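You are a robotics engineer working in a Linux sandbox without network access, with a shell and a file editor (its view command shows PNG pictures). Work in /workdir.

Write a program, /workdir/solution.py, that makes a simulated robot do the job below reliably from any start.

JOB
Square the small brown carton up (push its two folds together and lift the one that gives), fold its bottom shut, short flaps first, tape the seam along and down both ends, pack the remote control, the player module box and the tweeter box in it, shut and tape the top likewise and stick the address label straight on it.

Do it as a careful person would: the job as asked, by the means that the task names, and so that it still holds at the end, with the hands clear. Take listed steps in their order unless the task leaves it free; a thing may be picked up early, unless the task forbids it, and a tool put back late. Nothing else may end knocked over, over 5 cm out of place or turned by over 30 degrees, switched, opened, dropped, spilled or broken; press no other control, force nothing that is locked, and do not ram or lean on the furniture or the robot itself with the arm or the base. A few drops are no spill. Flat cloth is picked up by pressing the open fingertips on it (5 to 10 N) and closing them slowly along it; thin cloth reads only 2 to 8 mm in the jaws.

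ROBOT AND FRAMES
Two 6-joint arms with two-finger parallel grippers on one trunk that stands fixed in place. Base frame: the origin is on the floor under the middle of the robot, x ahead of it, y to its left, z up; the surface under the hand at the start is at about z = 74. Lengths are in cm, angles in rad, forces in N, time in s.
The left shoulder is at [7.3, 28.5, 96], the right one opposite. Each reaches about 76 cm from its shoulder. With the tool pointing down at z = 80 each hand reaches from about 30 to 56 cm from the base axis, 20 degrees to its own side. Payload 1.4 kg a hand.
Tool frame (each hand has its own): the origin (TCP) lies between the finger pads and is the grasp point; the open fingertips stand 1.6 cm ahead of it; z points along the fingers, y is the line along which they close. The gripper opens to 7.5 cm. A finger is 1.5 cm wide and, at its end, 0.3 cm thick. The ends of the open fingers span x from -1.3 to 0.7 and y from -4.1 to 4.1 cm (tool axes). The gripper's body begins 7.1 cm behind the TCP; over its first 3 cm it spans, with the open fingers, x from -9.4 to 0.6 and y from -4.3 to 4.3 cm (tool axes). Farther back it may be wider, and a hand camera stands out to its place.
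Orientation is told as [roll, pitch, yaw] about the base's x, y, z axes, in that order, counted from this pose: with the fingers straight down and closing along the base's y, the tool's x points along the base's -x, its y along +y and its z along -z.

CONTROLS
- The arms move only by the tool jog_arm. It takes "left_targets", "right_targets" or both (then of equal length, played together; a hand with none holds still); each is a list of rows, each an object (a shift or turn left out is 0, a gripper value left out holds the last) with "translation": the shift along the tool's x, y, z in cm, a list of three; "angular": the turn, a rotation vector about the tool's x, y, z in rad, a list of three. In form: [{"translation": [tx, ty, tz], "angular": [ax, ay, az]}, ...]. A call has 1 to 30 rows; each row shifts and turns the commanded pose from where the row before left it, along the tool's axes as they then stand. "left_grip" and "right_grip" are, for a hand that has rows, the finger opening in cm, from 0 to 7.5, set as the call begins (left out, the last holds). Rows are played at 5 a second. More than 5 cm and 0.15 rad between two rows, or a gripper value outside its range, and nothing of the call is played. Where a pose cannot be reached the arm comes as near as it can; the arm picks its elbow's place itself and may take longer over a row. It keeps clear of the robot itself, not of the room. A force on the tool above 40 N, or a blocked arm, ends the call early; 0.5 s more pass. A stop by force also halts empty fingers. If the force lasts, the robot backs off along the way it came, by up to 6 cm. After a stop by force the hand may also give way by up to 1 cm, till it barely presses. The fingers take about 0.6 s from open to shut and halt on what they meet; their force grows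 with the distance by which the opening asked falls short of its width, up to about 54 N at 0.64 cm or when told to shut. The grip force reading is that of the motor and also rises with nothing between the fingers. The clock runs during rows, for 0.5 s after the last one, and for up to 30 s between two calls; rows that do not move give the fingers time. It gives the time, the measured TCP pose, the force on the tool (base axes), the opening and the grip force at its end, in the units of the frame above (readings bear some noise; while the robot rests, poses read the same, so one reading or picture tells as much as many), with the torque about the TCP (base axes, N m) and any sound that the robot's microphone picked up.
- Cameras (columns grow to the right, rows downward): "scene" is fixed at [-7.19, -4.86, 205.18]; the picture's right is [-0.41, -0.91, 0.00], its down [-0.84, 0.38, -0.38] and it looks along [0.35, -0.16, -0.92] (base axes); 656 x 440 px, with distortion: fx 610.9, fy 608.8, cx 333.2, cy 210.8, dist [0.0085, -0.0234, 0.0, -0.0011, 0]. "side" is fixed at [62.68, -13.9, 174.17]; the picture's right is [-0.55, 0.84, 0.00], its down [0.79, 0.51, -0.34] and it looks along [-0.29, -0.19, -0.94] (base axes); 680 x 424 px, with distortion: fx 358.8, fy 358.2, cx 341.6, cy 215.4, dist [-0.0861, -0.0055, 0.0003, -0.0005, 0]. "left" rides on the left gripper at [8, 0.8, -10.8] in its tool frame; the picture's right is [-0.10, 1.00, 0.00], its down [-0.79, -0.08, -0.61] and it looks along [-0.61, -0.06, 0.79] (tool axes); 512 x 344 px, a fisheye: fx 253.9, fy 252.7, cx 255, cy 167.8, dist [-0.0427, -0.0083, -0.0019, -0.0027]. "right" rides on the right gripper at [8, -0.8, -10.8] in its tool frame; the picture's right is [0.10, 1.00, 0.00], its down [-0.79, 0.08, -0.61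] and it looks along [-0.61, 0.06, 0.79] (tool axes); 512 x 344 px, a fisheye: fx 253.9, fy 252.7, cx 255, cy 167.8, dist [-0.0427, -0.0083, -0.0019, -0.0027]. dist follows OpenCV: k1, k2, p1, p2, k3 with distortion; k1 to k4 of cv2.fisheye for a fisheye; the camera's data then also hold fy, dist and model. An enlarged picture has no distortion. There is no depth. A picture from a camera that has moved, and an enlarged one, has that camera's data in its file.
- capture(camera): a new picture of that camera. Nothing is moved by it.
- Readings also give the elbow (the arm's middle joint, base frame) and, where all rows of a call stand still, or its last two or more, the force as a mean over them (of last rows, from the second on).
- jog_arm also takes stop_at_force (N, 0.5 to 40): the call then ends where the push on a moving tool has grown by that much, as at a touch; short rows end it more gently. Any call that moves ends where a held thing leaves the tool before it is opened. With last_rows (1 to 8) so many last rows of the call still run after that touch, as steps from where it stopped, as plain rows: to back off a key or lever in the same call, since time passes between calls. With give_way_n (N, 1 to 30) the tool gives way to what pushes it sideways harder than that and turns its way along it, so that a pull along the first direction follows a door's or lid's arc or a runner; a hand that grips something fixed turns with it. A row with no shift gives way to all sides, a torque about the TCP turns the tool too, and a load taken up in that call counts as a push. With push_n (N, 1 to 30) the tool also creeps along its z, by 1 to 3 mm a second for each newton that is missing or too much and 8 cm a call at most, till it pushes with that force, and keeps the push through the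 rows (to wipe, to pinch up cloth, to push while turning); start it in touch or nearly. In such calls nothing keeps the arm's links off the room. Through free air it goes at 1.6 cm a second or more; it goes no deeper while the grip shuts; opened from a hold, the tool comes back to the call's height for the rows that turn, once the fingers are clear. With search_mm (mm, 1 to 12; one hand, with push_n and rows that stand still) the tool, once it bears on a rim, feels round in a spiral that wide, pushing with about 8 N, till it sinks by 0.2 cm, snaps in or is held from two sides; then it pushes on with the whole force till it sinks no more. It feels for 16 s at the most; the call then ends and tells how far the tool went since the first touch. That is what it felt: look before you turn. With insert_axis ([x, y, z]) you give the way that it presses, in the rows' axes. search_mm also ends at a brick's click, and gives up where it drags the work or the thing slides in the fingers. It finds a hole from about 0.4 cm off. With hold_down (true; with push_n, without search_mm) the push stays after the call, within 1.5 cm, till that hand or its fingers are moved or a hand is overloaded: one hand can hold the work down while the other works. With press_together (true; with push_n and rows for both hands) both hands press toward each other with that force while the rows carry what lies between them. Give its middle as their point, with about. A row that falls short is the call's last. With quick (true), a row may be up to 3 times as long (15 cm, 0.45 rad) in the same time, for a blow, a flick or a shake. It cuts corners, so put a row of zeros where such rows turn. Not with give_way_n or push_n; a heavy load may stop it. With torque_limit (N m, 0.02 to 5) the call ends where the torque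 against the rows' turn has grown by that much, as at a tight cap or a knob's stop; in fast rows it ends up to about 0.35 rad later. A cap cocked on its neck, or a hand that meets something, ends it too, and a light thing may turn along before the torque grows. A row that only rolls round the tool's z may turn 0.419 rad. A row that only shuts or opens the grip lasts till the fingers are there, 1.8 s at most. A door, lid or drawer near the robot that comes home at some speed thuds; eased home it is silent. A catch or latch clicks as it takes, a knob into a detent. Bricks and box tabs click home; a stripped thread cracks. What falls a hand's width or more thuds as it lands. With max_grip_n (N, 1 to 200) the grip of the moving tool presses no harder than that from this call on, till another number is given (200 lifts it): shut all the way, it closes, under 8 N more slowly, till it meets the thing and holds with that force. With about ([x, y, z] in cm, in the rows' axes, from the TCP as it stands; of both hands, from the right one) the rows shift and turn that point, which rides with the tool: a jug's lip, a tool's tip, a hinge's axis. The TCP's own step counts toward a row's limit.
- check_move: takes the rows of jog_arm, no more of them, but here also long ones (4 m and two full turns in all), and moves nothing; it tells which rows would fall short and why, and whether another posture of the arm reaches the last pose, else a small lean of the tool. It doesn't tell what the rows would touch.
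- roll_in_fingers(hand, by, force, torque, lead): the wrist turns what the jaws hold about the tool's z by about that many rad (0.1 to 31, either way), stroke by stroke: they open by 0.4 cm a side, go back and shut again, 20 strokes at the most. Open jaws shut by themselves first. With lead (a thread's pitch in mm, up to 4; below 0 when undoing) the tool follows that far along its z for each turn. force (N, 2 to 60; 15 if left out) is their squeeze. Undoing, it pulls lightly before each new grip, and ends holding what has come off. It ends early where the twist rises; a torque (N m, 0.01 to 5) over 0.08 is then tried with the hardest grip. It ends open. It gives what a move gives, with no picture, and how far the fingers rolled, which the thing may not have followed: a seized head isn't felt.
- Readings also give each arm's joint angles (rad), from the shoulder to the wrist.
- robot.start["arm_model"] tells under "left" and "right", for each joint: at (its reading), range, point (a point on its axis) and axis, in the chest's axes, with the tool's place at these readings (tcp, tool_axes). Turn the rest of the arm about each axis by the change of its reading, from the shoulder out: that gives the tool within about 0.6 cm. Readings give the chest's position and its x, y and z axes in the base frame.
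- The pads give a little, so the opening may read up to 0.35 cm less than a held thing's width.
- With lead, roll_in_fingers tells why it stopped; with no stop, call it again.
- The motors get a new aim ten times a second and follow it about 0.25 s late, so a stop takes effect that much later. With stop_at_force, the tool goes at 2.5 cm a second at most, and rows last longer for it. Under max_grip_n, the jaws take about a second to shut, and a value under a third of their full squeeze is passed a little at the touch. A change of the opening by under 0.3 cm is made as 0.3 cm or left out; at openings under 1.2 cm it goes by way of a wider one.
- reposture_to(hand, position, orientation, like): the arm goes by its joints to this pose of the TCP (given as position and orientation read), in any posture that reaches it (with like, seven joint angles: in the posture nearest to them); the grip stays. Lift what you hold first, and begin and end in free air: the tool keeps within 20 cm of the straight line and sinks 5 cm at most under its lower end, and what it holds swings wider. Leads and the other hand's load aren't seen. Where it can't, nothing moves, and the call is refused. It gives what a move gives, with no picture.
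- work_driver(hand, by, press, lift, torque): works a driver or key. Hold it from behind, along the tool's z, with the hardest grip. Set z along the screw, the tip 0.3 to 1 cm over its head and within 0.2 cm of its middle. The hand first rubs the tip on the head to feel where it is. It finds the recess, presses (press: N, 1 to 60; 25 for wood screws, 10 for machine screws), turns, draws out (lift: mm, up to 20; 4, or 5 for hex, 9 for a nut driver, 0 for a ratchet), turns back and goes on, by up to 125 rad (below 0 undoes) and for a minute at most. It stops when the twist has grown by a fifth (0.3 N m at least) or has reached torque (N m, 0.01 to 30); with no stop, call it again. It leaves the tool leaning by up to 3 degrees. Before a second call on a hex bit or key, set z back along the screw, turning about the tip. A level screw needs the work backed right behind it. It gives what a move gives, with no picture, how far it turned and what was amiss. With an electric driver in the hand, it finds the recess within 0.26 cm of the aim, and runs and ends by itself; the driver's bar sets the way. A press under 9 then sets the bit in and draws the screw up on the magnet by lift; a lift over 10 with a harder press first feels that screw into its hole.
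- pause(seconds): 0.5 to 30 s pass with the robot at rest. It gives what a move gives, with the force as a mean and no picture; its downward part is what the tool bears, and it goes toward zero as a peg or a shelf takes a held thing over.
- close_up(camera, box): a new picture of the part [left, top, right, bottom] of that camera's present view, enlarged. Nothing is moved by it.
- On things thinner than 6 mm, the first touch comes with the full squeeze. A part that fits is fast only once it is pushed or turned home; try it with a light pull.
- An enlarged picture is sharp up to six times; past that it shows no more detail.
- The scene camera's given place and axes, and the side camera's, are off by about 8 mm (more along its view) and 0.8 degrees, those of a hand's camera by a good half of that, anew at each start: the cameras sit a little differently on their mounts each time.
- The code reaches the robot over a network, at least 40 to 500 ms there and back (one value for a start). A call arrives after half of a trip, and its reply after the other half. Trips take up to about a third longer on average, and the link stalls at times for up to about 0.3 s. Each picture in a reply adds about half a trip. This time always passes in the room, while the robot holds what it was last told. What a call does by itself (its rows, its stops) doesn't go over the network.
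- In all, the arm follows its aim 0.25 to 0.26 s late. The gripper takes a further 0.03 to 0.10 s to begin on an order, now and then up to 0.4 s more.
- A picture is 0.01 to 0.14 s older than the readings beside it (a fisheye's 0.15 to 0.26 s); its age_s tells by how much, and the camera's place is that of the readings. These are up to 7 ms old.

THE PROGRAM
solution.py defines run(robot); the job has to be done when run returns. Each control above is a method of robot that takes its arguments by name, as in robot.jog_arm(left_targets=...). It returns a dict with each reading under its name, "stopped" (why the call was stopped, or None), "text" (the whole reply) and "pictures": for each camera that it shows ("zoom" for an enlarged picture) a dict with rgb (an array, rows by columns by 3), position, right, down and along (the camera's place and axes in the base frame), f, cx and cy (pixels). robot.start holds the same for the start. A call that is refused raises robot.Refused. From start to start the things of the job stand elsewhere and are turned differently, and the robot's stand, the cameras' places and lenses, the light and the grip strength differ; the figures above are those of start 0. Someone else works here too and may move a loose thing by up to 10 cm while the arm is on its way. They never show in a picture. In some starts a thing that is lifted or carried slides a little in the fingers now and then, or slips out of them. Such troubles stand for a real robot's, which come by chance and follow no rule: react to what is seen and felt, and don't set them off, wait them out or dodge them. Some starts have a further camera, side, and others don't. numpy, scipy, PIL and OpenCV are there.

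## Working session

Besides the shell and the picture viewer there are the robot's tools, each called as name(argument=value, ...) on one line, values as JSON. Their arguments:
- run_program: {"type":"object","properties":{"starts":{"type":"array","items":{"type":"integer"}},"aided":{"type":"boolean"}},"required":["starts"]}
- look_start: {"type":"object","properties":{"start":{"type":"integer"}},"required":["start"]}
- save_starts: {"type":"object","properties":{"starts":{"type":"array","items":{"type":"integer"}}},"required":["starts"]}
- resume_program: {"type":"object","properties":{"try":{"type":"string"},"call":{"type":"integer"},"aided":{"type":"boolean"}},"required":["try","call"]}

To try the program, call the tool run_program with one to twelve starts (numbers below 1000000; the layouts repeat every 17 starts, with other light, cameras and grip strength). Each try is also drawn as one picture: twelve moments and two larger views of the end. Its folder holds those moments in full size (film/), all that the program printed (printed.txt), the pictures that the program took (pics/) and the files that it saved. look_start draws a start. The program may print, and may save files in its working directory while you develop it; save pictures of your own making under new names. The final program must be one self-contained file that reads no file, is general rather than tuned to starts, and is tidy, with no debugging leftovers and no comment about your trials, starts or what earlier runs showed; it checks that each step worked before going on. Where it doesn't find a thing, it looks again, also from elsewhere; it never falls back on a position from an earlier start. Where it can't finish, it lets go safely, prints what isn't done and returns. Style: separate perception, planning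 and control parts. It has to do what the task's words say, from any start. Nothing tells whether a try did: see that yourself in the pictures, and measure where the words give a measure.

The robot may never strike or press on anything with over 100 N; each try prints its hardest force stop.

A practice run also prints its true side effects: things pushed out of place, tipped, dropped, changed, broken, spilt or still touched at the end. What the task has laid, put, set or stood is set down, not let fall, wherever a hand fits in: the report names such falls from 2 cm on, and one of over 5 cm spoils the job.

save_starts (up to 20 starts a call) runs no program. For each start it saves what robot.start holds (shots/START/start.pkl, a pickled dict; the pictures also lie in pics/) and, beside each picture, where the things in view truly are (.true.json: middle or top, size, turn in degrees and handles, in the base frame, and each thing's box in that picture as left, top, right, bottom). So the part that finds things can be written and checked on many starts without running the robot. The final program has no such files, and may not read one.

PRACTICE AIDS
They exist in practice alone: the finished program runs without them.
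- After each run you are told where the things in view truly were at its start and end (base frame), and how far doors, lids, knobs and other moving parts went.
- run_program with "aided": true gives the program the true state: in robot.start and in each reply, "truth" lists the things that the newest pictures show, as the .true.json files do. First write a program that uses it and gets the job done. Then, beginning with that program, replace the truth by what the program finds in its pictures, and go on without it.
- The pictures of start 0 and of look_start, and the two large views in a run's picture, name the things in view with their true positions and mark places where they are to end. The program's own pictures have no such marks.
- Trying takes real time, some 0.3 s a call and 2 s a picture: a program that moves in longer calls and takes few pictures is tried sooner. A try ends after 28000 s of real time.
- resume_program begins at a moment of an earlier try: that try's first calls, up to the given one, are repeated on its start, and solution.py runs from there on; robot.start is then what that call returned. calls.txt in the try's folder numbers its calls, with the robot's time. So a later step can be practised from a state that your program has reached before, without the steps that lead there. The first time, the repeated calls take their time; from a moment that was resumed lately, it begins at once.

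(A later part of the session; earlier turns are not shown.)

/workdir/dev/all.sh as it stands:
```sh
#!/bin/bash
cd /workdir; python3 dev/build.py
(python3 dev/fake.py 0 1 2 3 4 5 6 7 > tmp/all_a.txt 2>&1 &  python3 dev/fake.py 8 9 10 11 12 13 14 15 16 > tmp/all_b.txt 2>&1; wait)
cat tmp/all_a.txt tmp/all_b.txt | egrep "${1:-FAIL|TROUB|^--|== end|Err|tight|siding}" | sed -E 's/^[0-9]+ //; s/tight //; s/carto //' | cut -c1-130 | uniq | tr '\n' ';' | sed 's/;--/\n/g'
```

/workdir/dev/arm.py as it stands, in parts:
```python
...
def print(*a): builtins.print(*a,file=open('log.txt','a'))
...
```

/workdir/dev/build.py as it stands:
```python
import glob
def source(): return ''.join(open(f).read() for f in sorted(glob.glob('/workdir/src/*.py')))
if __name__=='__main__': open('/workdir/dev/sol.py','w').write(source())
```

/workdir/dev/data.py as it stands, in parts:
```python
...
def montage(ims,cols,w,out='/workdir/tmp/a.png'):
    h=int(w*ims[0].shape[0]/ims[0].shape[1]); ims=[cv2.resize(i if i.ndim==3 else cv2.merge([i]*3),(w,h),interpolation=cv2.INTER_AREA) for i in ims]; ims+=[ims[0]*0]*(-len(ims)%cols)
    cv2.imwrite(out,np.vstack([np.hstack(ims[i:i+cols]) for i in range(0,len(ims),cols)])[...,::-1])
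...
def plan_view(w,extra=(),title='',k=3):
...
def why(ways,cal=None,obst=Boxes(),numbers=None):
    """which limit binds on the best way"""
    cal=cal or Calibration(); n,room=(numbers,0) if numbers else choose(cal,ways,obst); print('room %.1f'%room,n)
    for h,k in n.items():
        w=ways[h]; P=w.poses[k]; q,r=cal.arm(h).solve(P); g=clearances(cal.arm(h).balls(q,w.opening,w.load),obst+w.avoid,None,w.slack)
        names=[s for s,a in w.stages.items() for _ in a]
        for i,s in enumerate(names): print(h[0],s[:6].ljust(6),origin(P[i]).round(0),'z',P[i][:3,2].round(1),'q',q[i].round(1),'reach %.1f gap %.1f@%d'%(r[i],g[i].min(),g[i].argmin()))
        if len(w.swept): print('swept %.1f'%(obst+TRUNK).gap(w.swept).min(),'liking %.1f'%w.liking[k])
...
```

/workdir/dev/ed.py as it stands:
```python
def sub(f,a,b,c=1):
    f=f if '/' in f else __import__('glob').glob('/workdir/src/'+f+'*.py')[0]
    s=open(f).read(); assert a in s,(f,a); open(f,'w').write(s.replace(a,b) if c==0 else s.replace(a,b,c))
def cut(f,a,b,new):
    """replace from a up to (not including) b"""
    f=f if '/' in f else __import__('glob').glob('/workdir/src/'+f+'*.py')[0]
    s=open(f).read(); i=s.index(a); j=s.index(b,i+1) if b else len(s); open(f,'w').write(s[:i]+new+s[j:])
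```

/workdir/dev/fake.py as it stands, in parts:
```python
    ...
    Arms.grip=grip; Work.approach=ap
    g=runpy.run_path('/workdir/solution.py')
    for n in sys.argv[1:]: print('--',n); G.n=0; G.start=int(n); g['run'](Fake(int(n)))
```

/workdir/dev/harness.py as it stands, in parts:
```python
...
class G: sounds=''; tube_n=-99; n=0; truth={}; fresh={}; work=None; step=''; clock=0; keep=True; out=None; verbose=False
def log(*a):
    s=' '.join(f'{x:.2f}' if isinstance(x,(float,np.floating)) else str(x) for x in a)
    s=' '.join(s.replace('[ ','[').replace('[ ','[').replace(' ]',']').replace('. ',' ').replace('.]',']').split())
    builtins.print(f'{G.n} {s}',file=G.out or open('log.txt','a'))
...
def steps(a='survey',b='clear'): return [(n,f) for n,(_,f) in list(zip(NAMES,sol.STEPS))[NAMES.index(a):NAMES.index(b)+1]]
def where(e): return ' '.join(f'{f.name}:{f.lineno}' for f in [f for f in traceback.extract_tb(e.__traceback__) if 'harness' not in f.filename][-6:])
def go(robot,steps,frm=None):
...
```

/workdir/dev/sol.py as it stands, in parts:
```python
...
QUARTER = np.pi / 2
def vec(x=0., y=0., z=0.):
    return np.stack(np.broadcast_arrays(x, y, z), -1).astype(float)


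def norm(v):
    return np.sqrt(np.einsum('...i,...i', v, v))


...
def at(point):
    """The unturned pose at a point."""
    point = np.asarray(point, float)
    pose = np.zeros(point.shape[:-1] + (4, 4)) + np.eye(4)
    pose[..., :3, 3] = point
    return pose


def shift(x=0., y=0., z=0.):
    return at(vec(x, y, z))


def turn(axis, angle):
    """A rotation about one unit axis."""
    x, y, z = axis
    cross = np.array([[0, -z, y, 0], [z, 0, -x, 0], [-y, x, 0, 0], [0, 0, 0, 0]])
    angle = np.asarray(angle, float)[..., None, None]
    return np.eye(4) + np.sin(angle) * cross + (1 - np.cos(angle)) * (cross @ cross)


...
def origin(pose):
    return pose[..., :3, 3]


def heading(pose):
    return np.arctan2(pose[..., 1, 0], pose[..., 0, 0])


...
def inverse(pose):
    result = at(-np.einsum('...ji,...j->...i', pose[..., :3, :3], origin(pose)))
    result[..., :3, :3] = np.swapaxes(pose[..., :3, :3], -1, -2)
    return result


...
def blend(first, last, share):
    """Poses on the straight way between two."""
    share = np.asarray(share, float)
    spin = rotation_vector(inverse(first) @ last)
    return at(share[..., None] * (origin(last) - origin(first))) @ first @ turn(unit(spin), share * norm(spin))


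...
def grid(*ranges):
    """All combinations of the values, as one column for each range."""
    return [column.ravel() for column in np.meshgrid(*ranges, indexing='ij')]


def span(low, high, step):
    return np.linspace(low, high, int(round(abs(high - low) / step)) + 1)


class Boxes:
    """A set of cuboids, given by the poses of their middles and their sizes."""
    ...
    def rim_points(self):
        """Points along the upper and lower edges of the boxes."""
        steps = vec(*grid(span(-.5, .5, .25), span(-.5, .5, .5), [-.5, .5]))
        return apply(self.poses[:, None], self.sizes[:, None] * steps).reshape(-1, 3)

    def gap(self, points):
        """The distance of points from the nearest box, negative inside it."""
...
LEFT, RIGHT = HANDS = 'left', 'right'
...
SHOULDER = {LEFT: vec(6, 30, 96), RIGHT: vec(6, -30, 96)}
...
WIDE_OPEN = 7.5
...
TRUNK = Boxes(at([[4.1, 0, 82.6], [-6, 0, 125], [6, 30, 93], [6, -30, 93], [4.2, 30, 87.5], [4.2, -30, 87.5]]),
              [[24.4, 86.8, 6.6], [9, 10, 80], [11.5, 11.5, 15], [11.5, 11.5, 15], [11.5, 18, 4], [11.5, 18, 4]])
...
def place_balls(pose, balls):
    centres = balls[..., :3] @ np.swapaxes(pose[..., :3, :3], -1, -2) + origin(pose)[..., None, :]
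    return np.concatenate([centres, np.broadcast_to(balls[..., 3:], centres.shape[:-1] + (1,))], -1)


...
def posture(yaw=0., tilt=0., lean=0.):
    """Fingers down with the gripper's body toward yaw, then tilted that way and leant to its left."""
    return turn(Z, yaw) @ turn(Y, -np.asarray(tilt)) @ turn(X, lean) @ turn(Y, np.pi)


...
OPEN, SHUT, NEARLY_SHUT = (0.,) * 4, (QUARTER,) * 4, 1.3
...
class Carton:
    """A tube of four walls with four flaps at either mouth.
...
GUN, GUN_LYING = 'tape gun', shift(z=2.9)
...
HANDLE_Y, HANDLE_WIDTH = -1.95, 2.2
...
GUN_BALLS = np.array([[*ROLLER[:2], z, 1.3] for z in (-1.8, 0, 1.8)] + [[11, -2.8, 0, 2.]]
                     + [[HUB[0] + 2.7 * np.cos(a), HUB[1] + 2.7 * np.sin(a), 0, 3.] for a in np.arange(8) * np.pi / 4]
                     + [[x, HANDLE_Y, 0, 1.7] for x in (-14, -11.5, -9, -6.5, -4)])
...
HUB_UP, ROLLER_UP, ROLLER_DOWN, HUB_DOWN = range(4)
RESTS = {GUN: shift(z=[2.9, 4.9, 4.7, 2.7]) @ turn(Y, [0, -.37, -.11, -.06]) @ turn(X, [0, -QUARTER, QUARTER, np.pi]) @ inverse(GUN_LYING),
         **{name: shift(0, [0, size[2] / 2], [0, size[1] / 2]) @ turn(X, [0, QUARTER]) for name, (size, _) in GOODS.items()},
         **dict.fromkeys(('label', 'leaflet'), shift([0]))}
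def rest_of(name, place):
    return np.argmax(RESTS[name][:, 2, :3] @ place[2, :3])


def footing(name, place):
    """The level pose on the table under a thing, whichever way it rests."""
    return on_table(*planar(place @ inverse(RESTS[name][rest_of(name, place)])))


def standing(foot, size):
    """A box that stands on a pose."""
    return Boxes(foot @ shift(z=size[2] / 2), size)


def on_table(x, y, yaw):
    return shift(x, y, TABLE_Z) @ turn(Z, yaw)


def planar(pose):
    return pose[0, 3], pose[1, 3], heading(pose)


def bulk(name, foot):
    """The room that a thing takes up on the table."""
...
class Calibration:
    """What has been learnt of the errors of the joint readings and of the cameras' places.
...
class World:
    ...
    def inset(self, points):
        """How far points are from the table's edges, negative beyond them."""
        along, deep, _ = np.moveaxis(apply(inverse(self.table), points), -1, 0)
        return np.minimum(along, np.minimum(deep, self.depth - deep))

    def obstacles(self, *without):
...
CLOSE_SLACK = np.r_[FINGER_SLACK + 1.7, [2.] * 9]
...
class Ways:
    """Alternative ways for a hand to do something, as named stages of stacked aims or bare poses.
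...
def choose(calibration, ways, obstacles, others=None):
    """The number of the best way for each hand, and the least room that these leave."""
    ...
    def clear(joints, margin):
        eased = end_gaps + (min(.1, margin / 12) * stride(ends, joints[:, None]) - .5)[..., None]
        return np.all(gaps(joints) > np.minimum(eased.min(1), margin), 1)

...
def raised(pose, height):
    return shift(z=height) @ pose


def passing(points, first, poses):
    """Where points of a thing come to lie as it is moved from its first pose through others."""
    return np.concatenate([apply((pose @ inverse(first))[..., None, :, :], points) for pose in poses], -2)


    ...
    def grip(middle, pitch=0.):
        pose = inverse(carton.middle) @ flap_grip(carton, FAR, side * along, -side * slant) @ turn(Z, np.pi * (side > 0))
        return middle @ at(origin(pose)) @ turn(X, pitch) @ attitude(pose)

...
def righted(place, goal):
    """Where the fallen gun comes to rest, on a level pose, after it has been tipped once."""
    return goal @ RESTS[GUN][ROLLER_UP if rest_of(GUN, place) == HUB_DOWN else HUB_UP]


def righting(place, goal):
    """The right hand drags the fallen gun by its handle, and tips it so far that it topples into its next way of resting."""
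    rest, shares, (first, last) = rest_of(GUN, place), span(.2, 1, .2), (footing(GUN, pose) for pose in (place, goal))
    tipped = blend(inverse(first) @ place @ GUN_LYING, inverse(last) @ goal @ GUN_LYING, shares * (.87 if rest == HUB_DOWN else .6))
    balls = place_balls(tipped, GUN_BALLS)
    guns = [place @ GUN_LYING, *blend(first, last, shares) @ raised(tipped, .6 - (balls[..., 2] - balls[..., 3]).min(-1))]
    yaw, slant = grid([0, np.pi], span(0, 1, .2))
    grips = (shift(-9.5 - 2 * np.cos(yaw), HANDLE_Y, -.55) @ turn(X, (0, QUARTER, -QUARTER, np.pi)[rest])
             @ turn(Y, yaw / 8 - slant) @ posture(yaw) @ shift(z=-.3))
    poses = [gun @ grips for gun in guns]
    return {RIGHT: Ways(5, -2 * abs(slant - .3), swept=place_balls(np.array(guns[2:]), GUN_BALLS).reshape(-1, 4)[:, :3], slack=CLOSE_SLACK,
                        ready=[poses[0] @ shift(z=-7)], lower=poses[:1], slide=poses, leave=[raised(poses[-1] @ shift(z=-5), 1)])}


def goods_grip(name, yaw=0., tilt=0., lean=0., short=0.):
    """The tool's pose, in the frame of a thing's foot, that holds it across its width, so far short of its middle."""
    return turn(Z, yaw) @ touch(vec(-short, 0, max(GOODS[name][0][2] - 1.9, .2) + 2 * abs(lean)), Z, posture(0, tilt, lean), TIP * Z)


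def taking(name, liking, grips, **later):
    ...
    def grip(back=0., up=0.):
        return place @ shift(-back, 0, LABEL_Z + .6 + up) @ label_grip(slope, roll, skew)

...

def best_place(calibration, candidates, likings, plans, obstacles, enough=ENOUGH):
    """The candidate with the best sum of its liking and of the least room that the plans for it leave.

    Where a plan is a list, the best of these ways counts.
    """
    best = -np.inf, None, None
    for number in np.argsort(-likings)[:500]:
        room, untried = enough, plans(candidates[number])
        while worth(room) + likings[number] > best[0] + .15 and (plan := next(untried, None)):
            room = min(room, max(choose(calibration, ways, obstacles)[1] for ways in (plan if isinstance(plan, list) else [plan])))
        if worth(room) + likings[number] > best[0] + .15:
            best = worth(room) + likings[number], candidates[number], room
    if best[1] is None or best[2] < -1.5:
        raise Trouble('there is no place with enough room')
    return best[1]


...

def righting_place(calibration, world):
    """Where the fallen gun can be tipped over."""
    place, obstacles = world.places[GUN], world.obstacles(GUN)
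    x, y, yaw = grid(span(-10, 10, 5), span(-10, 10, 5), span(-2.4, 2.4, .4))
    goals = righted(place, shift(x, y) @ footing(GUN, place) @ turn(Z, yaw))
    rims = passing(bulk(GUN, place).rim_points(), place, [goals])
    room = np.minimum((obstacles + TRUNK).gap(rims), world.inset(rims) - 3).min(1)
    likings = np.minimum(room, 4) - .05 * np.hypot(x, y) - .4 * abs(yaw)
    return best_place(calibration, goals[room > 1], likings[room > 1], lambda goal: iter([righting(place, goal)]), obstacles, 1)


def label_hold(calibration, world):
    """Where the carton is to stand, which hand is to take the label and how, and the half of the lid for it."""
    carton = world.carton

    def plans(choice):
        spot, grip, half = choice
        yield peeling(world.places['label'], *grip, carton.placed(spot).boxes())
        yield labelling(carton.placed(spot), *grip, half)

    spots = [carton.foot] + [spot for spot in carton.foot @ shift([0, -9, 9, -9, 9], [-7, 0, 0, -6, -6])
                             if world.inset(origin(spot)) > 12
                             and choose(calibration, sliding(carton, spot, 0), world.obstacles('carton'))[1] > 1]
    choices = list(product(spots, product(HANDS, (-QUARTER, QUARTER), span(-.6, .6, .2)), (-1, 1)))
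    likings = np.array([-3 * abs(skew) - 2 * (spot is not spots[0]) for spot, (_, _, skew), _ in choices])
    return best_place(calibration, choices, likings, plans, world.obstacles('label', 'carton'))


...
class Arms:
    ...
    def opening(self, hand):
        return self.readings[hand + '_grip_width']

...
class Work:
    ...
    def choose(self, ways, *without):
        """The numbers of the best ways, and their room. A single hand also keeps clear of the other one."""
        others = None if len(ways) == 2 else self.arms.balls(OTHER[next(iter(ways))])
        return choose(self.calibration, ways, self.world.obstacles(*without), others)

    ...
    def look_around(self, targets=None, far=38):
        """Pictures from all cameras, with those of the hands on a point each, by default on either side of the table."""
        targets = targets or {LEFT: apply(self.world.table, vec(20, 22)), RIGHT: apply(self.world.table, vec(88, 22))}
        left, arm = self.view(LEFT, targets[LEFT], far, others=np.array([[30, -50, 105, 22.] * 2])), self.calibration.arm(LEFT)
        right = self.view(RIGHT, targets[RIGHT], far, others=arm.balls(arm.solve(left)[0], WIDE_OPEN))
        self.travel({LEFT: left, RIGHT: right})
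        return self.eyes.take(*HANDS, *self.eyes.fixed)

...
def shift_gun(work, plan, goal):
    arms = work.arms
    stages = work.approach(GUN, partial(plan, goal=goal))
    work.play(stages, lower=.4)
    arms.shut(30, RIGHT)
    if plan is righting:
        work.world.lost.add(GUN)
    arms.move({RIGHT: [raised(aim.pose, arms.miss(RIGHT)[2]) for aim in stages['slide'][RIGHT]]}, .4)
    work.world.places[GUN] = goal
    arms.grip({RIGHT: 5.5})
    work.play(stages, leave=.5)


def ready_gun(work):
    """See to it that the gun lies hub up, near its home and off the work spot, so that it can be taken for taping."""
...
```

```bash
cd /workdir; cp solution.py tmp/sol_auto.py; cat > solution.py <<'E'
import sys; sys.path.insert(0,'/workdir/dev')
from harness import *
import sol,copy
G.abort=False; G.patience=6; G.tight=.3
def exp(w):
    W=w.world; W.carton=Carton(*planar(w.spot),upright=True,flaps=(.85,1.5,.85,1.5)+OPEN); w.look_around(); ready_gun(w); rng=np.random.default_rng(G.start); st=W.places[GUN]
    for k in range(6):
        while True:
            p=origin(blend(st,w.spot@shift(22),rng.random()))+rng.normal(size=3)*8; r=rng.integers(4); P=on_table(p[0],p[1],rng.random()*6.28)@RESTS[GUN][r]; rim=bulk(GUN,P).rim_points()
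            if (W.obstacles(GUN)+TRUNK).gap(rim).min()>0 and W.inset(rim).min()>-2: break
        W.places[GUN]=P; n=G.n; t=time.process_time()
        try: ready_gun(w); res='ok'
        except Trouble as e: res=str(e)[:30]+where(e)[-40:]; w.arms.loads.clear(); W.held.clear()
        log('R',r,p[:2].round(),int(DEG(heading(P))),res,G.n-n,'%.0fs'%(time.process_time()-t)); W.places[GUN]=st; w.look_around()
def run(robot): go(robot,steps('survey','room')+[('x',exp)])
E
time dev/all.sh "FAIL|TROUB|^--|Err|tight| R " | sed -E 's/;R [0-3] \[[^]]*\] -?[0-9]+ ok [0-9]+ [0-9]s/./g'
```

```text
-- 0..;R 1 [34 -35] -7 there is no place with enough 2948 righting_place:2089 best_place:1946 0 0s.;R 2 [33 -34] 10 there is no place with enough 2948 righting_place:2089 best_place:1946 0 0s;x tape slide -1.11 r:reach:leave8@0;R 3 [34 -43] 23 there is no place with enough 2948 righting_place:2089 best_place:1946 8 1s
 1;TROUBLE there is no clear way for the hands exp:6 look_around:2468 travel:2446;R 3 [33 -37] 22 there is no place with enough 2948 righting_place:2089 best_place:1946 0 0s;R 3 [27 -33] 29 there is no place with enough 2948 righting_place:2089 best_place:1946 0 0s..;R 3 [39 -27] 111 there is no place with enough 2948 righting_place:2089 best_place:1946 0 0s;R 1 [27 -39] -96 there is no place with enough 2948 righting_place:2089 best_place:1946 0 0s
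 2;TROUBLE there is no clear way for the hands exp:6 look_around:2468 travel:2446;x tape slide 0.05 r:obst:slide6@31......
 3;TROUBLE there is no clear way for the hands exp:6 look_around:2468 travel:2446......
 4;TROUBLE there is no clear way for the hands exp:6 look_around:2468 travel:2446....;x tape slide -1.09 r:obst:slide5@30..
 5;TROUBLE there is no clear way for the hands exp:6 look_around:2468 travel:2446....;R 0 [30 -32] 68 there is no place with enough _gun:2949 gun_stand:2078 best_place:1946 0 0s.
 6;room remot lift 0.25 r:obst:lower1@9;R 1 [33 -43] -54 there is no place with enough 2948 righting_place:2089 best_place:1946 0 0s..;x tape slide -0.17 pair/swept;R 2 [33 -38] 161 there is no clear way for the 955 put_down:2631 go_to:2391 travel:2446 11 6s;R 1 [43 -45] -132 there is no place with enough 2948 righting_place:2089 best_place:1946 0 0s.
 7;TROUBLE there is no clear way for the hands exp:6 look_around:2468 travel:2446..;x tape slide -0.86 r:reach:slide7@0..;R 1 [25 -34] -34 there is no place with enough 2948 righting_place:2089 best_place:1946 0 0s;R 2 [4 -51] -133 there is no place with enough 2948 righting_place:2089 best_place:1946 0 0s
 8;TROUBLE there is no clear way for the hands exp:6 look_around:2468 travel:2446.;R 3 [25 -41] 86 there is no place with enough 2948 righting_place:2089 best_place:1946 0 0s...;R 1 [29 -25] 92 there is no place with enough 2948 righting_place:2089 best_place:1946 0 0s
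 9;TROUBLE there is no clear way for the hands exp:6 look_around:2468 travel:2446..;R 3 [57 -35] -160 there is no place with enough 2948 righting_place:2089 best_place:1946 0 1s...
 10;TROUBLE there is no clear way for the hands exp:6 look_around:2468 travel:2446;x tape slide -0.84 r:self:slide7@31;R 3 [31 -41] 48 there is no place with enough 2948 righting_place:2089 best_place:1946 7 1s.;R 3 [31 -37] -52 there is no place with enough 2948 righting_place:2089 best_place:1946 0 1s..;x tape slide -0.99 r:self:lower1@9.
 11;TROUBLE there is no clear way for the hands exp:6 look_around:2468 travel:2446;R 1 [25 -44] -26 there is no place with enough 2948 righting_place:2089 best_place:1946 0 0s;x tape slide -0.71 r:obst:ready0@26.;x tape slide -0.67 r:reach:leave8@0;R 3 [22 -45] 73 there is no place with enough 2948 righting_place:2089 best_place:1946 8 1s;x tape slide -0.80 r:self:lower1@30..;R 1 [33 -35] -121 there is no place with enough 2948 righting_place:2089 best_place:1946 0 0s
 12;TROUBLE there is no clear way for the hands exp:6 look_around:2468 travel:2446.;R 1 [40 -30] -19 there is no place with enough 2948 righting_place:2089 best_place:1946 0 0s.;R 2 [28 -34] -79 there is no place with enough 2948 righting_place:2089 best_place:1946 0 0s..
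 13;TROUBLE there is no clear way for the hands exp:6 look_around:2468 travel:2446.;R 1 [14 -64] -80 there is no place with enough 2948 righting_place:2089 best_place:1946 0 1s..;R 3 [41 -24] -75 there is no place with enough 2948 righting_place:2089 best_place:1946 0 0s.
 14;TROUBLE there is no clear way for the hands exp:6 look_around:2468 travel:2446;R 2 [33 -41] -91 there is no place with enough 2948 righting_place:2089 best_place:1946 0 0s;R 2 [9 -55] -39 there is no place with enough 2948 righting_place:2089 best_place:1946 0 1s;R 2 [21 -41] -63 there is no place with enough 2948 righting_place:2089 best_place:1946 0 0s.;R 3 [22 -47] -1 there is no place with enough 2948 righting_place:2089 best_place:1946 0 0s.
 15;TROUBLE there is no clear way for the hands exp:6 look_around:2468 travel:2446..;R 1 [3 -48] -9 there is no place with enough 2948 righting_place:2089 best_place:1946 0 0s;R 1 [0 -56] -73 there is no place with enough 2948 righting_place:2089 best_place:1946 0 0s;R 3 [2 -51] -128 there is no place with enough 2948 righting_place:2089 best_place:1946 0 0s;R 3 [9 -51] -145 there is no place with enough 2948 righting_place:2089 best_place:1946 0 0s
 16;TROUBLE there is no clear way for the hands exp:6 look_around:2468 travel:2446..;R 3 [32 -25] -106 there is no place with enough 2948 righting_place:2089 best_place:1946 0 0s;x tape slide -0.06 r:obst:lower1@6...;
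real	3m24.680s
user	6m20.755s
sys	0m7.282s
```

```bash
cd /workdir; cat > tmp/rg.py <<'E'
import sys; sys.path.insert(0,'/workdir/dev')
from data import *
cal=Calibration()
for rest in (1,2,3):
    print('rest',rest,' yaw rel. to radial -180..150')
    for r in (20,26,32,38,44,50,56):
        b=-.5; p=SHOULDER[RIGHT]+r*vec(np.cos(b),np.sin(b)); row=[];g=[]
        for yaw in np.arange(-6,6)*np.pi/6:
            f=on_table(p[0],p[1],b+yaw); P=f@RESTS[GUN][rest]; w=righting(P,righted(P,f)); row.append(choose(cal,w,Boxes())[1])
            W=w[RIGHT]; g.append(choose(cal,{RIGHT:Ways(5,0,slack=CLOSE_SLACK,a=[W.poses[:,0],W.poses[:,1]])},Boxes())[1])
        s=lambda row:''.join('#' if v>.7 else '+' if v>0 else '-' if v>-1.5 else '.' for v in row)
        print(r,s(row),s(g))
f=on_table(40,-50,-.5); P=f@RESTS[GUN][3]; why(righting(P,righted(P,f)))
E
python3 tmp/rg.py
```

```text
rest 1  yaw rel. to radial -180..150
20 ..........-# #####....###
26 #-##.......+ #####...####
32 ####...-.... ######.#####
38 #####..+.... ######-#####
44 ..#####+.... ..#########.
50 ...####-.... ...######+..
56 ....###..... ....#####...
rest 2  yaw rel. to radial -180..150
20 +++-+.....## #####....###
26 #+-.--...-## #####-..-###
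32 ##...#...### ######.-####
38 #....##-#### ############
44 #....####### ############
50 -....+#####- --+########-
56 .....+###... ....#####...
rest 3  yaw rel. to radial -180..150
20 .-.......... #####....###
26 .##......... ######...###
32 ###......... ######--####
38 ###......... ############
44 -##..#...... ############
50 .--+-#...... ---+########
56 .....#...... ....#####...
room -3.5 {'right': np.int64(0)}
r ready  [ 30. -43.  84.] z [ 0.1 -0.  -1. ] q [-0.5  0.3  2.1  0.7  0.   0. ] reach 10.0 gap 7.2@43
r lower  [ 31. -43.  77.] z [ 0.1 -0.  -1. ] q [-0.5  0.5  2.2  0.4  0.   0. ] reach 10.5 gap 5.1@30
r slide  [ 31. -43.  77.] z [ 0.1 -0.  -1. ] q [-0.5  0.5  2.2  0.4  0.   0. ] reach 10.5 gap 5.1@30
r slide  [ 30. -43.  78.] z [ 0.2  0.2 -1. ] q [-0.6  0.4  2.2  0.5 -0.3 -0.2] reach 10.4 gap 3.1@30
r slide  [ 30. -44.  79.] z [ 0.3  0.4 -0.8] q [-0.8  0.5  2.1  0.6 -0.6 -0.4] reach 11.1 gap 1.3@30
r slide  [ 30. -44.  79.] z [ 0.4  0.6 -0.7] q [-0.9  0.7  2.   0.8 -0.8 -0.7] reach 8.9 gap 2.8@30
r slide  [ 30. -45.  78.] z [ 0.5  0.7 -0.5] q [-1.   0.9  1.8  1.1 -1.  -1.1] reach 5.0 gap 4.7@9
r slide  [ 30. -45.  78.] z [ 0.5  0.8 -0.2] q [-1.   1.2  1.5  1.6 -1.1 -1.6] reach -1.1 gap -0.7@31
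r leave  [ 27. -49.  80.] z [ 0.5  0.8 -0.2] q [-1.1  1.3  1.3  1.8 -0.9 -1.6] reach -3.5 gap 1.2@31
swept 11.7 liking -0.6
```

```bash
cd /workdir; cat > tmp/e1.py <<'E'
import sys; sys.path.insert(0,'/workdir/dev')
from ed import *
cut('d3','def righting_place(','def label_hold','''def righting_place(calibration, world):
    """Where the fallen gun can be tipped over; else where it can be dragged for that, or at least into more room."""
    place, obstacles = world.places[GUN], world.obstacles(GUN)

    def plans(choice):
        kind, goal = choice
        if kind == 1:
            yield righting(goal, righted(goal, footing(GUN, goal)))
        yield righting(place, goal)

    x, y, yaw = grid(span(-15, 15, 5), span(-15, 15, 5), span(-2.4, 2.4, .4))
    feet = shift(x, y) @ footing(GUN, place) @ turn(Z, yaw)
    goals, kinds = np.concatenate([righted(place, feet), *[feet @ inverse(footing(GUN, place)) @ place] * 2]), np.repeat(range(3), len(feet))
    rims = passing(bulk(GUN, place).rim_points(), place, [goals])
    room = np.minimum((obstacles + TRUNK).gap(rims), world.inset(rims) - 1).min(1)
    likings = (.4 * np.minimum(room, 8) - np.tile(.04 * np.hypot(x, y) + .3 * abs(yaw), 3) - 4 * kinds
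               - .2 * (kinds == 2) * abs(norm((origin(goals) - SHOULDER[RIGHT])[:, :2]) - 40))
    return best_place(calibration, list(zip(kinds[room > .5], goals[room > .5])), likings[room > .5], plans, obstacles, 1, 1500)[1]


''')
sub('d3',"plans, obstacles, enough=ENOUGH):","plans, obstacles, enough=ENOUGH, most=500):")
sub('d3',"np.argsort(-likings)[:500]","np.argsort(-likings)[:most]")
sub('/workdir/solution.py',"W=w.world; W.carton","W=w.world; w.look_around(); W.carton")
E
python3 tmp/e1.py; time dev/all.sh "FAIL|TROUB|^--|Err|tight| R " | sed -E 's/;R [0-3] \[[^]]*\] -?[0-9]+ ok [0-9]+ [0-9]+s/./g; s/there is no place with enough [0-9]+ righting_place:[0-9]+ best_place:[0-9]+/NP/g; s/x tape slide//g'
```

```text
-- 0..;R 1 [34 -35] -7 NP 0 3s;R 3 [34 -51] 48 NP 8 8s;R 2 [33 -34] 10 NP 0 2s; -0.78 r:self:lower1@30.
 1; -0.61 r:self:lower1@30; 0.22 pair/swept;R 3 [33 -37] 22 the tape gun cannot be laid reexp:12 ready_gun:2967 54 6s;R 3 [27 -33] 29 NP 0 0s..;R 3 [39 -27] 111 the tape gun cannot be laid reexp:12 ready_gun:2967 54 5s;R 1 [27 -39] -96 the tape gun cannot be laid reexp:12 ready_gun:2967 55 4s
 2.....;R 1 [43 -40] 13 there is no place with enough _gun:2958 gun_stand:2078 best_place:1946 7 2s
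 3......
 4......
 5....;R 0 [30 -32] 68 there is no place with enough _gun:2958 gun_stand:2078 best_place:1946 0 0s.
 6;room remot lift 0.25 r:obst:lower1@9; -1.17 r:reach:lower1@0....; -1.05 r:obst:slide4@18..
 7....;R 1 [25 -34] -34 NP 0 1s;R 2 [4 -51] -133 NP 0 5s
 8.....; -0.11 pair/swept;R 1 [29 -25] 92 there is no place with enough _gun:2958 gun_stand:2078 best_place:1946 7 1s
 9..;R 3 [57 -35] -160 NP 0 4s...
 10; 0.14 r:self:slide7@31;R 3 [31 -41] 48 NP 8 7s.; -0.24 r:obst:lower1@33...; -0.99 r:self:lower1@9.
 11;R 1 [25 -44] -26 NP 0 2s.; -0.67 r:reach:leave8@0;R 3 [22 -45] 73 NP 8 6s; -0.80 r:self:lower1@30..;R 1 [33 -35] -121 NP 0 1s
 12.;R 1 [40 -30] -19 NP 0 4s....
 13.;R 1 [14 -64] -80 NP 0 7s..;R 3 [41 -24] -75 NP 0 1s.
 14;R 2 [33 -41] -91 NP 0 2s;R 2 [9 -55] -39 NP 0 7s;R 2 [21 -41] -63 NP 0 3s.;R 3 [22 -47] -1 NP 0 2s.
 15..;R 1 [3 -48] -9 NP 0 2s;R 1 [0 -56] -73 NP 0 4s;R 3 [2 -51] -128 NP 0 2s;R 3 [9 -51] -145 NP 0 1s
 16..;R 3 [32 -25] -106 NP 0 0s...;
real	3m34.110s
user	6m4.700s
sys	0m7.080s
```

```bash
cd /workdir; cat > tmp/e1.py <<'E'
import sys; sys.path.insert(0,'/workdir/dev')
from ed import *
cut('d2','def righting(place','def goods_grip','''def righting(place, goal):
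    """The right hand drags the fallen gun, and tips it so far that it topples into the goal's way of resting.

    It grips what is uppermost, the roll or the side plate, or else the handle.
    """
    rest, shares, (first, last) = rest_of(GUN, place), span(.2, 1, .2), (footing(GUN, pose) for pose in (place, goal))
    tipped = blend(inverse(first) @ place @ GUN_LYING, inverse(last) @ goal @ GUN_LYING, shares * (.87 if rest == HUB_DOWN else .6))
    balls = place_balls(tipped, GUN_BALLS)
    guns = [place @ GUN_LYING, *blend(first, last, shares) @ raised(tipped, .6 - (balls[..., 2] - balls[..., 3]).min(-1))]
    roll, top = {ROLLER_UP: (QUARTER, vec(3.2, -3.4)), ROLLER_DOWN: (-QUARTER, vec(3.7, 5.2))}.get(rest, (np.pi, vec(-3.4, -.55, -2.7)))
    handle, yaw, slant = grid([0, 1], [0, np.pi], span(0, 1, .2))
    grips = (at(np.where(handle[:, None], vec(-9.5 - 2 * np.cos(yaw), HANDLE_Y, -.55), top)) @ turn(X, roll)
             @ turn(Y, .4 * ((yaw > 0) | (handle == 0) & (rest != HUB_DOWN)) - slant) @ posture(yaw) @ shift(z=-.3))
    poses, swept = [gun @ grips for gun in guns], place_balls(np.array(guns[2:]), GUN_BALLS).reshape(-1, 4)[:, :3]
    return {RIGHT: Ways(WIDE_OPEN, -2 * abs(slant - .3) - abs(handle - (rest == HUB_DOWN)), swept=swept, slack=CLOSE_SLACK,
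                        ready=[poses[0] @ shift(z=-6)], lower=poses[:1], slide=poses, leave=[raised(poses[-1] @ shift(z=-4.5), 1)])}


''')
sub('g4',"arms.grip({RIGHT: 5.5})","arms.grip({RIGHT: arms.opening(RIGHT) + 3})")
E
python3 tmp/e1.py; python3 dev/build.py; python3 tmp/rg.py | head -24; time dev/all.sh "FAIL|TROUB|^--|Err|tight| R " | sed -E 's/;R [0-3] \[[^]]*\] -?[0-9]+ ok [0-9]+ [0-9]+s/./g; s/there is no place with enough [0-9]+ righting_place:[0-9]+ best_place:[0-9]+/NP/g; s/x tape slide//g'
```

```text
rest 1  yaw rel. to radial -180..150
20 .....#+-..-# ############
26 #-#####-...+ ############
32 #######+.... ############
38 ########.... ############
44 ########.... ############
50 --#####-.... --#######+#-
56 ....###..... ....#####...
rest 2  yaw rel. to radial -180..150
20 +++-+####.+# ############
26 #+-.-####-## ############
32 ##...####### ############
38 #....####### ############
44 #....####### ############
50 #....####### ############
56 -....+###.#+ #+#.#####.#+
rest 3  yaw rel. to radial -180..150
20 .-.......... ######..####
26 .#+......... ############
32 ##+......... ############
38 ##+..#...... ############
44 +##..#...... ############
50 .##+##...... ############
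56 ....-#+..... ....#####-..
-- 0......
 1.; 0.01 r:obst:slide7@31...;R 3 [39 -27] 111 the tape gun cannot be laid reexp:12 ready_gun:2971 54 6s.
 2....; -0.43 r:obst:lower1@14..
 3......
 4......
 5....;R 0 [30 -32] 68 there is no place with enough _gun:2962 gun_stand:2082 best_place:1950 0 0s.
 6;room remot lift 0.25 r:obst:lower1@9......
 7....; -1.41 r:obst:slide6@21;x tape lower -0.51 r:self:lower1@13;R 1 [25 -34] -34 there is no clear way for the 968 put_down:2644 go_to:2404 travel:2459 17 7s.
 8.....; -0.11 pair/swept;R 1 [29 -25] 92 there is no place with enough _gun:2962 gun_stand:2082 best_place:1950 7 1s
 9......
 10..; -0.22 r:obst:lower1@33....
 11..; -0.47 r:reach:leave8@0...; -0.32 r:obst:lower1@30.
 12......
 13....;R 3 [41 -24] -75 NP 0 1s.
 14......
 15..; -1.38 r:self:lower1@4....
 16..;R 3 [32 -25] -106 NP 0 1s.; 0.19 pair/swept;R 2 [35 -36] 51 there is no place with enough _gun:2962 gun_stand:2082 best_place:1950 6 0s.;
real	2m52.104s
user	5m7.948s
sys	0m7.077s
```

```bash
cd /workdir; for s in 2 3 8 13 15 5; do grep "==" runs/069_start$s/log.txt | tail -2 | tr '\n' ' '; tail -1 runs/069_start$s/calls.txt | cut -c1-40; done; echo; grep -v "^[0-9]* \(F\|fit\)" runs/069_start15/log.txt | tail -32 | cut -c1-170; python3 dev/tube.py 069_start15 100 215 | cut -c1-150 | tail -22
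```

```text
136 == seal1 t=156 cpu=27 471 == fail t=482 cpu=87 471 484.6 s close_up
151 == seal1 t=266 cpu=29 432 == fail t=690 cpu=89 432 697.8 s capture
99 == square t=137 cpu=32 134 == fail t=173 cpu=33 134 172.9 s jog_arm
589 == pack1 t=819 cpu=113 889 == fail t=1008 cpu=148 889 1009.7 s close_up
185 == up1 t=333 cpu=72 229 == fail t=432 cpu=119 229 432.3 s jog_arm
197 == seal1 t=294 cpu=59 1367 == fail t=1870 cpu=234 1367 1871.2 s close_up

0 == survey t=0 cpu=1
27 == room t=39 cpu=9
27 siding play l [30 -4] [42 9] 0s
46 siding twee r [42 -5] [57 -27] 0s
61 TEXT stop 5 (right hand): the held thing left the tool
61 TROUBLE a move was stopped pick_up:2477
66 siding twee r [41 -4] [57 -27] 0s
90 siding remo r [37 -14] [57 -42] 0s
119 see remot [0.2 -0.8 1]
157 == square t=283 cpu=69
157 tight square carto lift -0.15
185 == up1 t=333 cpu=72
197 tight up1 carto slide -0.84
209 TROUBLE the hands have no room at the carton stand_up:2619 raise_up:2592 bring:2673 slide:2660 approach:2245
213 TROUBLE there is no place with enough room stand_up:2619 raise_up:2592 raising_spot:1925 best_place:1842
217 TROUBLE there is no place with enough room stand_up:2619 raise_up:2592 raising_spot:1925 best_place:1842
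221 TROUBLE there is no place with enough room stand_up:2619 raise_up:2592 raising_spot:1925 best_place:1842
225 TROUBLE there is no place with enough room stand_up:2619 raise_up:2592 raising_spot:1925 best_place:1842
229 TROUBLE there is no place with enough room stand_up:2619 raise_up:2592 raising_spot:1925 best_place:1842
229 == fail t=432 cpu=119
166 lift [30.0 -7.3 7.3] y-91 r0 p-1 s79  l[30.0 4.2 0.0]w0.0 r[29.7 -19.5 13.4]w1.0
167 leave [29.9 -11.9 3.8] y-92 r0 p-1 s29  l[30.1 6.1 2.1]w0.0 r[29.2 -30.3 8.7]w1.0
172  [29.9 -11.9 3.8] y-92 r0 p-1 s29  l[30.3 6.6 3.3]w0.0 r[29.3 -27.6 10.8]w4.5
177 lower [29.9 -11.9 3.8] y-92 r0 p-1 s29  l[30.0 5.8 0.4]w0.0 r[29.3 -26.4 7.3]w4.5
178 push [30.1 -5.0 7.5] y-91 r0 p-1 s94 let3 l[29.9 4.8 0.2]w0.0 r[29.6 -13.5 13.4]w4.5
179 clear [30.1 -4.0 7.2] y-91 r0 p0 s100  l[30.2 12.8 13.3]w0.0 r[29.9 -12.2 12.9]w4.5
180 bend [30.6 0.5 5.3] y-92 r0 p1 s135  l[30.2 12.8 13.3]w0.0 r[30.6 -5.6 9.2]w4.5
181 leave [30.4 -5.7 7.4] y-92 r0 p0 s87  l[30.2 12.8 13.3]w0.0 r[29.6 -17.4 16.7]w4.5
186  [30.4 -5.7 7.4] y-92 r0 p0 s87  l[30.4 7.1 8.3]w0.0 r[30.0 -18.6 8.2]w0.0
191 pinch [30.4 -5.7 7.4] y-92 r0 p0 s87  l[30.3 4.9 8.3]w0.0 r[29.7 -16.8 8.0]w0.0
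192 slide [31.4 -12.9 7.5] y-102 r1 p0 s81  l[33.2 -3.0 8.4]w0.0 r[29.0 -23.2 8.4]w0.0
193 leave [31.4 -12.9 7.3] y-102 r0 p0 s81  l[33.5 -0.4 8.1]w0.0 r[28.8 -25.5 8.4]w0.0
198  [31.4 -12.9 7.3] y-102 r0 p0 s81  l[33.7 -0.1 8.1]w0.0 r[29.1 -25.5 8.3]w0.0
203 pinch [31.4 -12.7 7.3] y-102 r0 p0 s81  l[33.2 -2.5 8.3]w0.0 r[29.3 -23.3 8.1]w0.0
204 slide [31.1 -16.8 7.2] y-101 r0 p1 s69 let-5 l[34.0 -7.7 8.9]w0.0 r[29.0 -27.3 8.4]w0.0
205 leave [31.0 -16.8 7.0] y-101 r0 p-0 s71  l[35.4 -5.3 8.0]w0.0 r[28.3 -29.6 8.4]w0.0
210  [31.0 -16.8 7.0] y-101 r0 p-0 s71  l[35.3 -5.1 7.8]w0.0
211  [31.0 -16.8 7.0] y-101 r0 p-0 s71  r[28.3 -29.6 8.4]w0.0
212 leave [31.0 -16.8 7.0] y-101 r0 p-0 s71  l[36.3 -2.7 17.2]w0.0
213 leave [31.0 -16.8 7.0] y-101 r0 p-0 s71  r[27.6 -31.8 17.8]w0.0
214  [31.0 -16.8 7.0] y-101 r0 p-0 s71  l[36.3 -2.7 17.2]w0.0
215  [31.0 -16.8 7.0] y-101 r0 p-0 s71  r[27.6 -31.8 17.9]w0.0
```

```bash
cd /workdir; sed -n '86,178p' src/d2_plans.py; cat > tmp/v.py <<'E'
import sys; sys.path.insert(0,'/workdir/dev')
from data import *
import harness
ims=[]
for st in ('up1','fail'):
    n,w,T=pickle.load(open(f'/workdir/runs/069_start15/state_{st}.pkl','rb')); w.world.lost=set(); print(planar(w.spot),planar(w.bed),w.world.carton)
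    ims.append(plan_view(w.world,[(standing(w.spot,vec(20,14,1)),(255,0,255))],st,4))
montage(ims,2,600)
E
python3 tmp/v.py
```

```text
                        leave=[corner(2.05), corner(1.55), corner(1.5, off=vec(2, 0, 4))])}


def clasp(side, reach, tilt, lean, swivel):
    """Tool poses, in a frame across the carton, with the fingertips on the wall at this side."""
    return touch(side * reach * X, side * X, posture(QUARTER, tilt, side * lean) @ turn(Z, swivel))


def turning_over(carton, goal, shares, clearance):
    """Poses of the carton's middle as its near side goes up, with its lowest edge just above the table."""
    poses = blend(carton.foot, goal, shares) @ turn(X, -QUARTER * np.array(shares))
    rims = passing(carton.boxes().rim_points(), carton.middle, [poses])
    return raised(poses, TABLE_Z + np.array(clearance) - rims[..., 2].min(1))


def flap_grip(carton, flap, along, slant):
    """Tool poses with the jaws round a flap's edge, slanted along it to the right or away from the robot."""
    return carton.hinges()[flap] @ turn(Z, np.pi * (flap >= FAR)) @ shift(along, 0, FLAP - 1.4) @ posture(0, slant)


def raising(carton, goal, hand):
    """A hand lifts the lying carton by its upper near flap and stands it on its far edge.

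    From there it tips upright with the flap loose between the jaws.
    """
    short, side = np.array([.3, .15, 0]), SIDE[hand]
    on_edge, *tipped = goal @ shift(y=-WIDTH / 2) @ turn(X, short - QUARTER) @ shift(0, -carton.rolled().height, WIDTH / 2)
    middles = [*turning_over(carton, goal @ shift(y=-5), [.1, .35, .55], [4.5, 4.5, 3.5]), raised(on_edge, 2.2), on_edge]
    along, slant, slope = grid(span(0, 6, 1), span(.45, 1.05, .15), [.1, .2, .3])

    def grip(middle, pitch=0.):
        pose = inverse(carton.middle) @ flap_grip(carton, FAR, side * along, -side * slant) @ turn(Z, np.pi * (side > 0))
        return middle @ at(origin(pose)) @ turn(X, pitch) @ attitude(pose)

    first, settled = grip(carton.middle, -slope), [grip(*tip) for tip in zip(tipped, short[0] - short[1:])]
    ready = at(rotate(carton.foot, vec(0, -4.5, .7))) @ first
    body = place_balls(grip(carton.middle), np.vstack([GRIPPER_BALLS + [0, 0, 0, 1] * (GRIPPER_BALLS[:, :1] > 0), FINGER_BALLS[4:]]))
    crowded = np.maximum(.8 + body[..., 3] - carton.boxes().without(4 + FAR).gap(body[..., :3]), 0).max(1)
    return {hand: Ways(5.5, -.1 * along - 5 * slope - slant - 8 * crowded,
                       swept=passing(carton.boxes().rim_points(), carton.middle, middles), ready=[ready], reach=[first],
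                       swing=[grip(middle) for middle in middles], settle=settled, leave=[raised(settled[-1] @ shift(z=-3), 5)])}


def truing(carton, goal):
    """With the near and the right flap in their jaws, the hands slide the upright tube to its place and twist it past square."""
    states = [replace(carton, shear=shear).placed(goal) for shear in (QUARTER + .2, QUARTER + .03)]
    along, slant = grid([-4, -2], span(0, 1.05, .15))
    ways = {}
    for hand, flap in ((LEFT, NEAR), (RIGHT, RIGHT_END)):
        first, twisted, last = (flap_grip(state, flap, along, slant) for state in (carton, *states))
        ways[hand] = Ways(3.5, -slant, ready=[raised(first, 5.5)], lower=[first], twist=[twisted, last], leave=[raised(last, 5.5)])
    return ways


def tipping(carton, goal):
    """The upright carton is lifted between two fingertips, by its near side so that it swings over, and laid down."""
    pivot = shift(0, -4, -1)
    middles = turning_over(carton, goal, [0, .45, .75, 1, 1], [0, .5, 1.5, 5, 0])
    swept = passing(carton.boxes().rim_points(), carton.middle, middles[1:])
    first, *swing, last = at(origin(middles @ pivot)) @ turn(Z, heading(middles))
    tilt, amount, lean, swivel = grid(span(.45, 1.2, .15), [1.05, 1.25, 1.45], [.55, .75, .95], [-.4, 0, .4])
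    ways = {}
    for hand, side in SIDE.items():
        def hold(frame, swung, force=6., up=.45, off=0.):
            pose = frame @ clasp(side, LENGTH / 2 + CARD + off, tilt - swung * amount, lean, swivel)
            return pushing(pose, rotate(frame, vec(-side * force, 0, up)))

        ways[hand] = Ways(0, 2 * amount - lean, swept=swept,
                          ready=[hold(first, 0, 0, 0, 2.5)], pinch=[hold(first, 0, 0, 0), hold(first, 0)],
                          swing=[hold(frame, swung) for frame, swung in zip(swing, (.45, .75, 1))],
                          lower=[hold(raised(last, 2), 1), hold(last, 1, up=-1.5)],
                          leave=[hold(last, 1, 0, 0), hold(last, 1, 0, 0, 2.5)])
    return ways


def sliding(carton, goal, quarters):
    """Between two fingertips, on the walls so many quarter turns from its ends, the carton is slid and turned."""
    feet = blend(carton.foot, goal, span(0, 1, 1 / 6))
    reach = (WIDTH if quarters % 2 else LENGTH) / 2 + CARD
    frames = feet @ shift(z=carton.height + 1) @ turn(Z, quarters * QUARTER)
    swept = passing(carton.boxes().rim_points(), carton.foot, feet[1:])
    tilt, lean, swivel = grid(span(-.8, .8, .27), [.25, .5], span(-1.6, 1.6, .4))
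    ways = {}
    for hand, side in SIDE.items():
        on, off = clasp(side, reach, tilt, lean, swivel), clasp(side, reach + 2.2, tilt, lean, swivel)
        fingers = place_balls(frames[0] @ on, np.vstack([FINGER_BALLS[3:], GRIPPER_BALLS]))
        crowded = np.maximum(.8 + fingers[..., 3] - carton.boxes().gap(fingers[..., :3]), 0).max(1)
        ways[hand] = Ways(0, 2 * lean - abs(tilt) - .4 * abs(swivel) - 5 * crowded, swept=swept,
                          ready=[frames[0] @ off], pinch=[frames[0] @ on],
                          slide=[pushing(frame @ on, rotate(frame, -4.5 * side * X)) for frame in frames],
                          leave=[frames[-1] @ on, frames[-1] @ off])
    return ways

(np.float64(34.0), np.float64(-24.0), np.float64(-1.5707963267948966)) (np.float64(34.0), np.float64(-24.0), np.float64(-2.0707963267948966)) Carton(x=np.float64(30.142200236254308), y=np.float64(-5.6652642817762295), yaw=np.float64(-1.6020494968174883), upright=False, shear=np.float64(1.5319149742451248), flaps=(np.float64(-0.0013870266707772538), np.float64(-0.00017445927760343565), np.float64(0.0012352217121654409), np.float64(0.009463673631670262), np.float64(-0.0001497590224919853), np.float64(0.00685562760154896), np.float64(0.007406510634469248), np.float64(0.007919548603869614)))
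(np.float64(34.0), np.float64(-24.0), np.float64(-1.5707963267948966)) (np.float64(34.0), np.float64(-24.0), np.float64(-2.0707963267948966)) Carton(x=np.float64(30.873029482071086), y=np.float64(-16.717114098070905), yaw=np.float64(-1.7582269663580663), upright=False, shear=np.float64(1.2476148202290154), flaps=(np.float64(-0.0036957601516884246), np.float64(-0.0007901335302124209), np.float64(0.0009764471321057453), np.float64(0.0078062701570112665), np.float64(-0.00014862203468336935), np.float64(0.0031973967890012236), np.float64(0.012328377803488992), np.float64(0.017101497799163756)))
```

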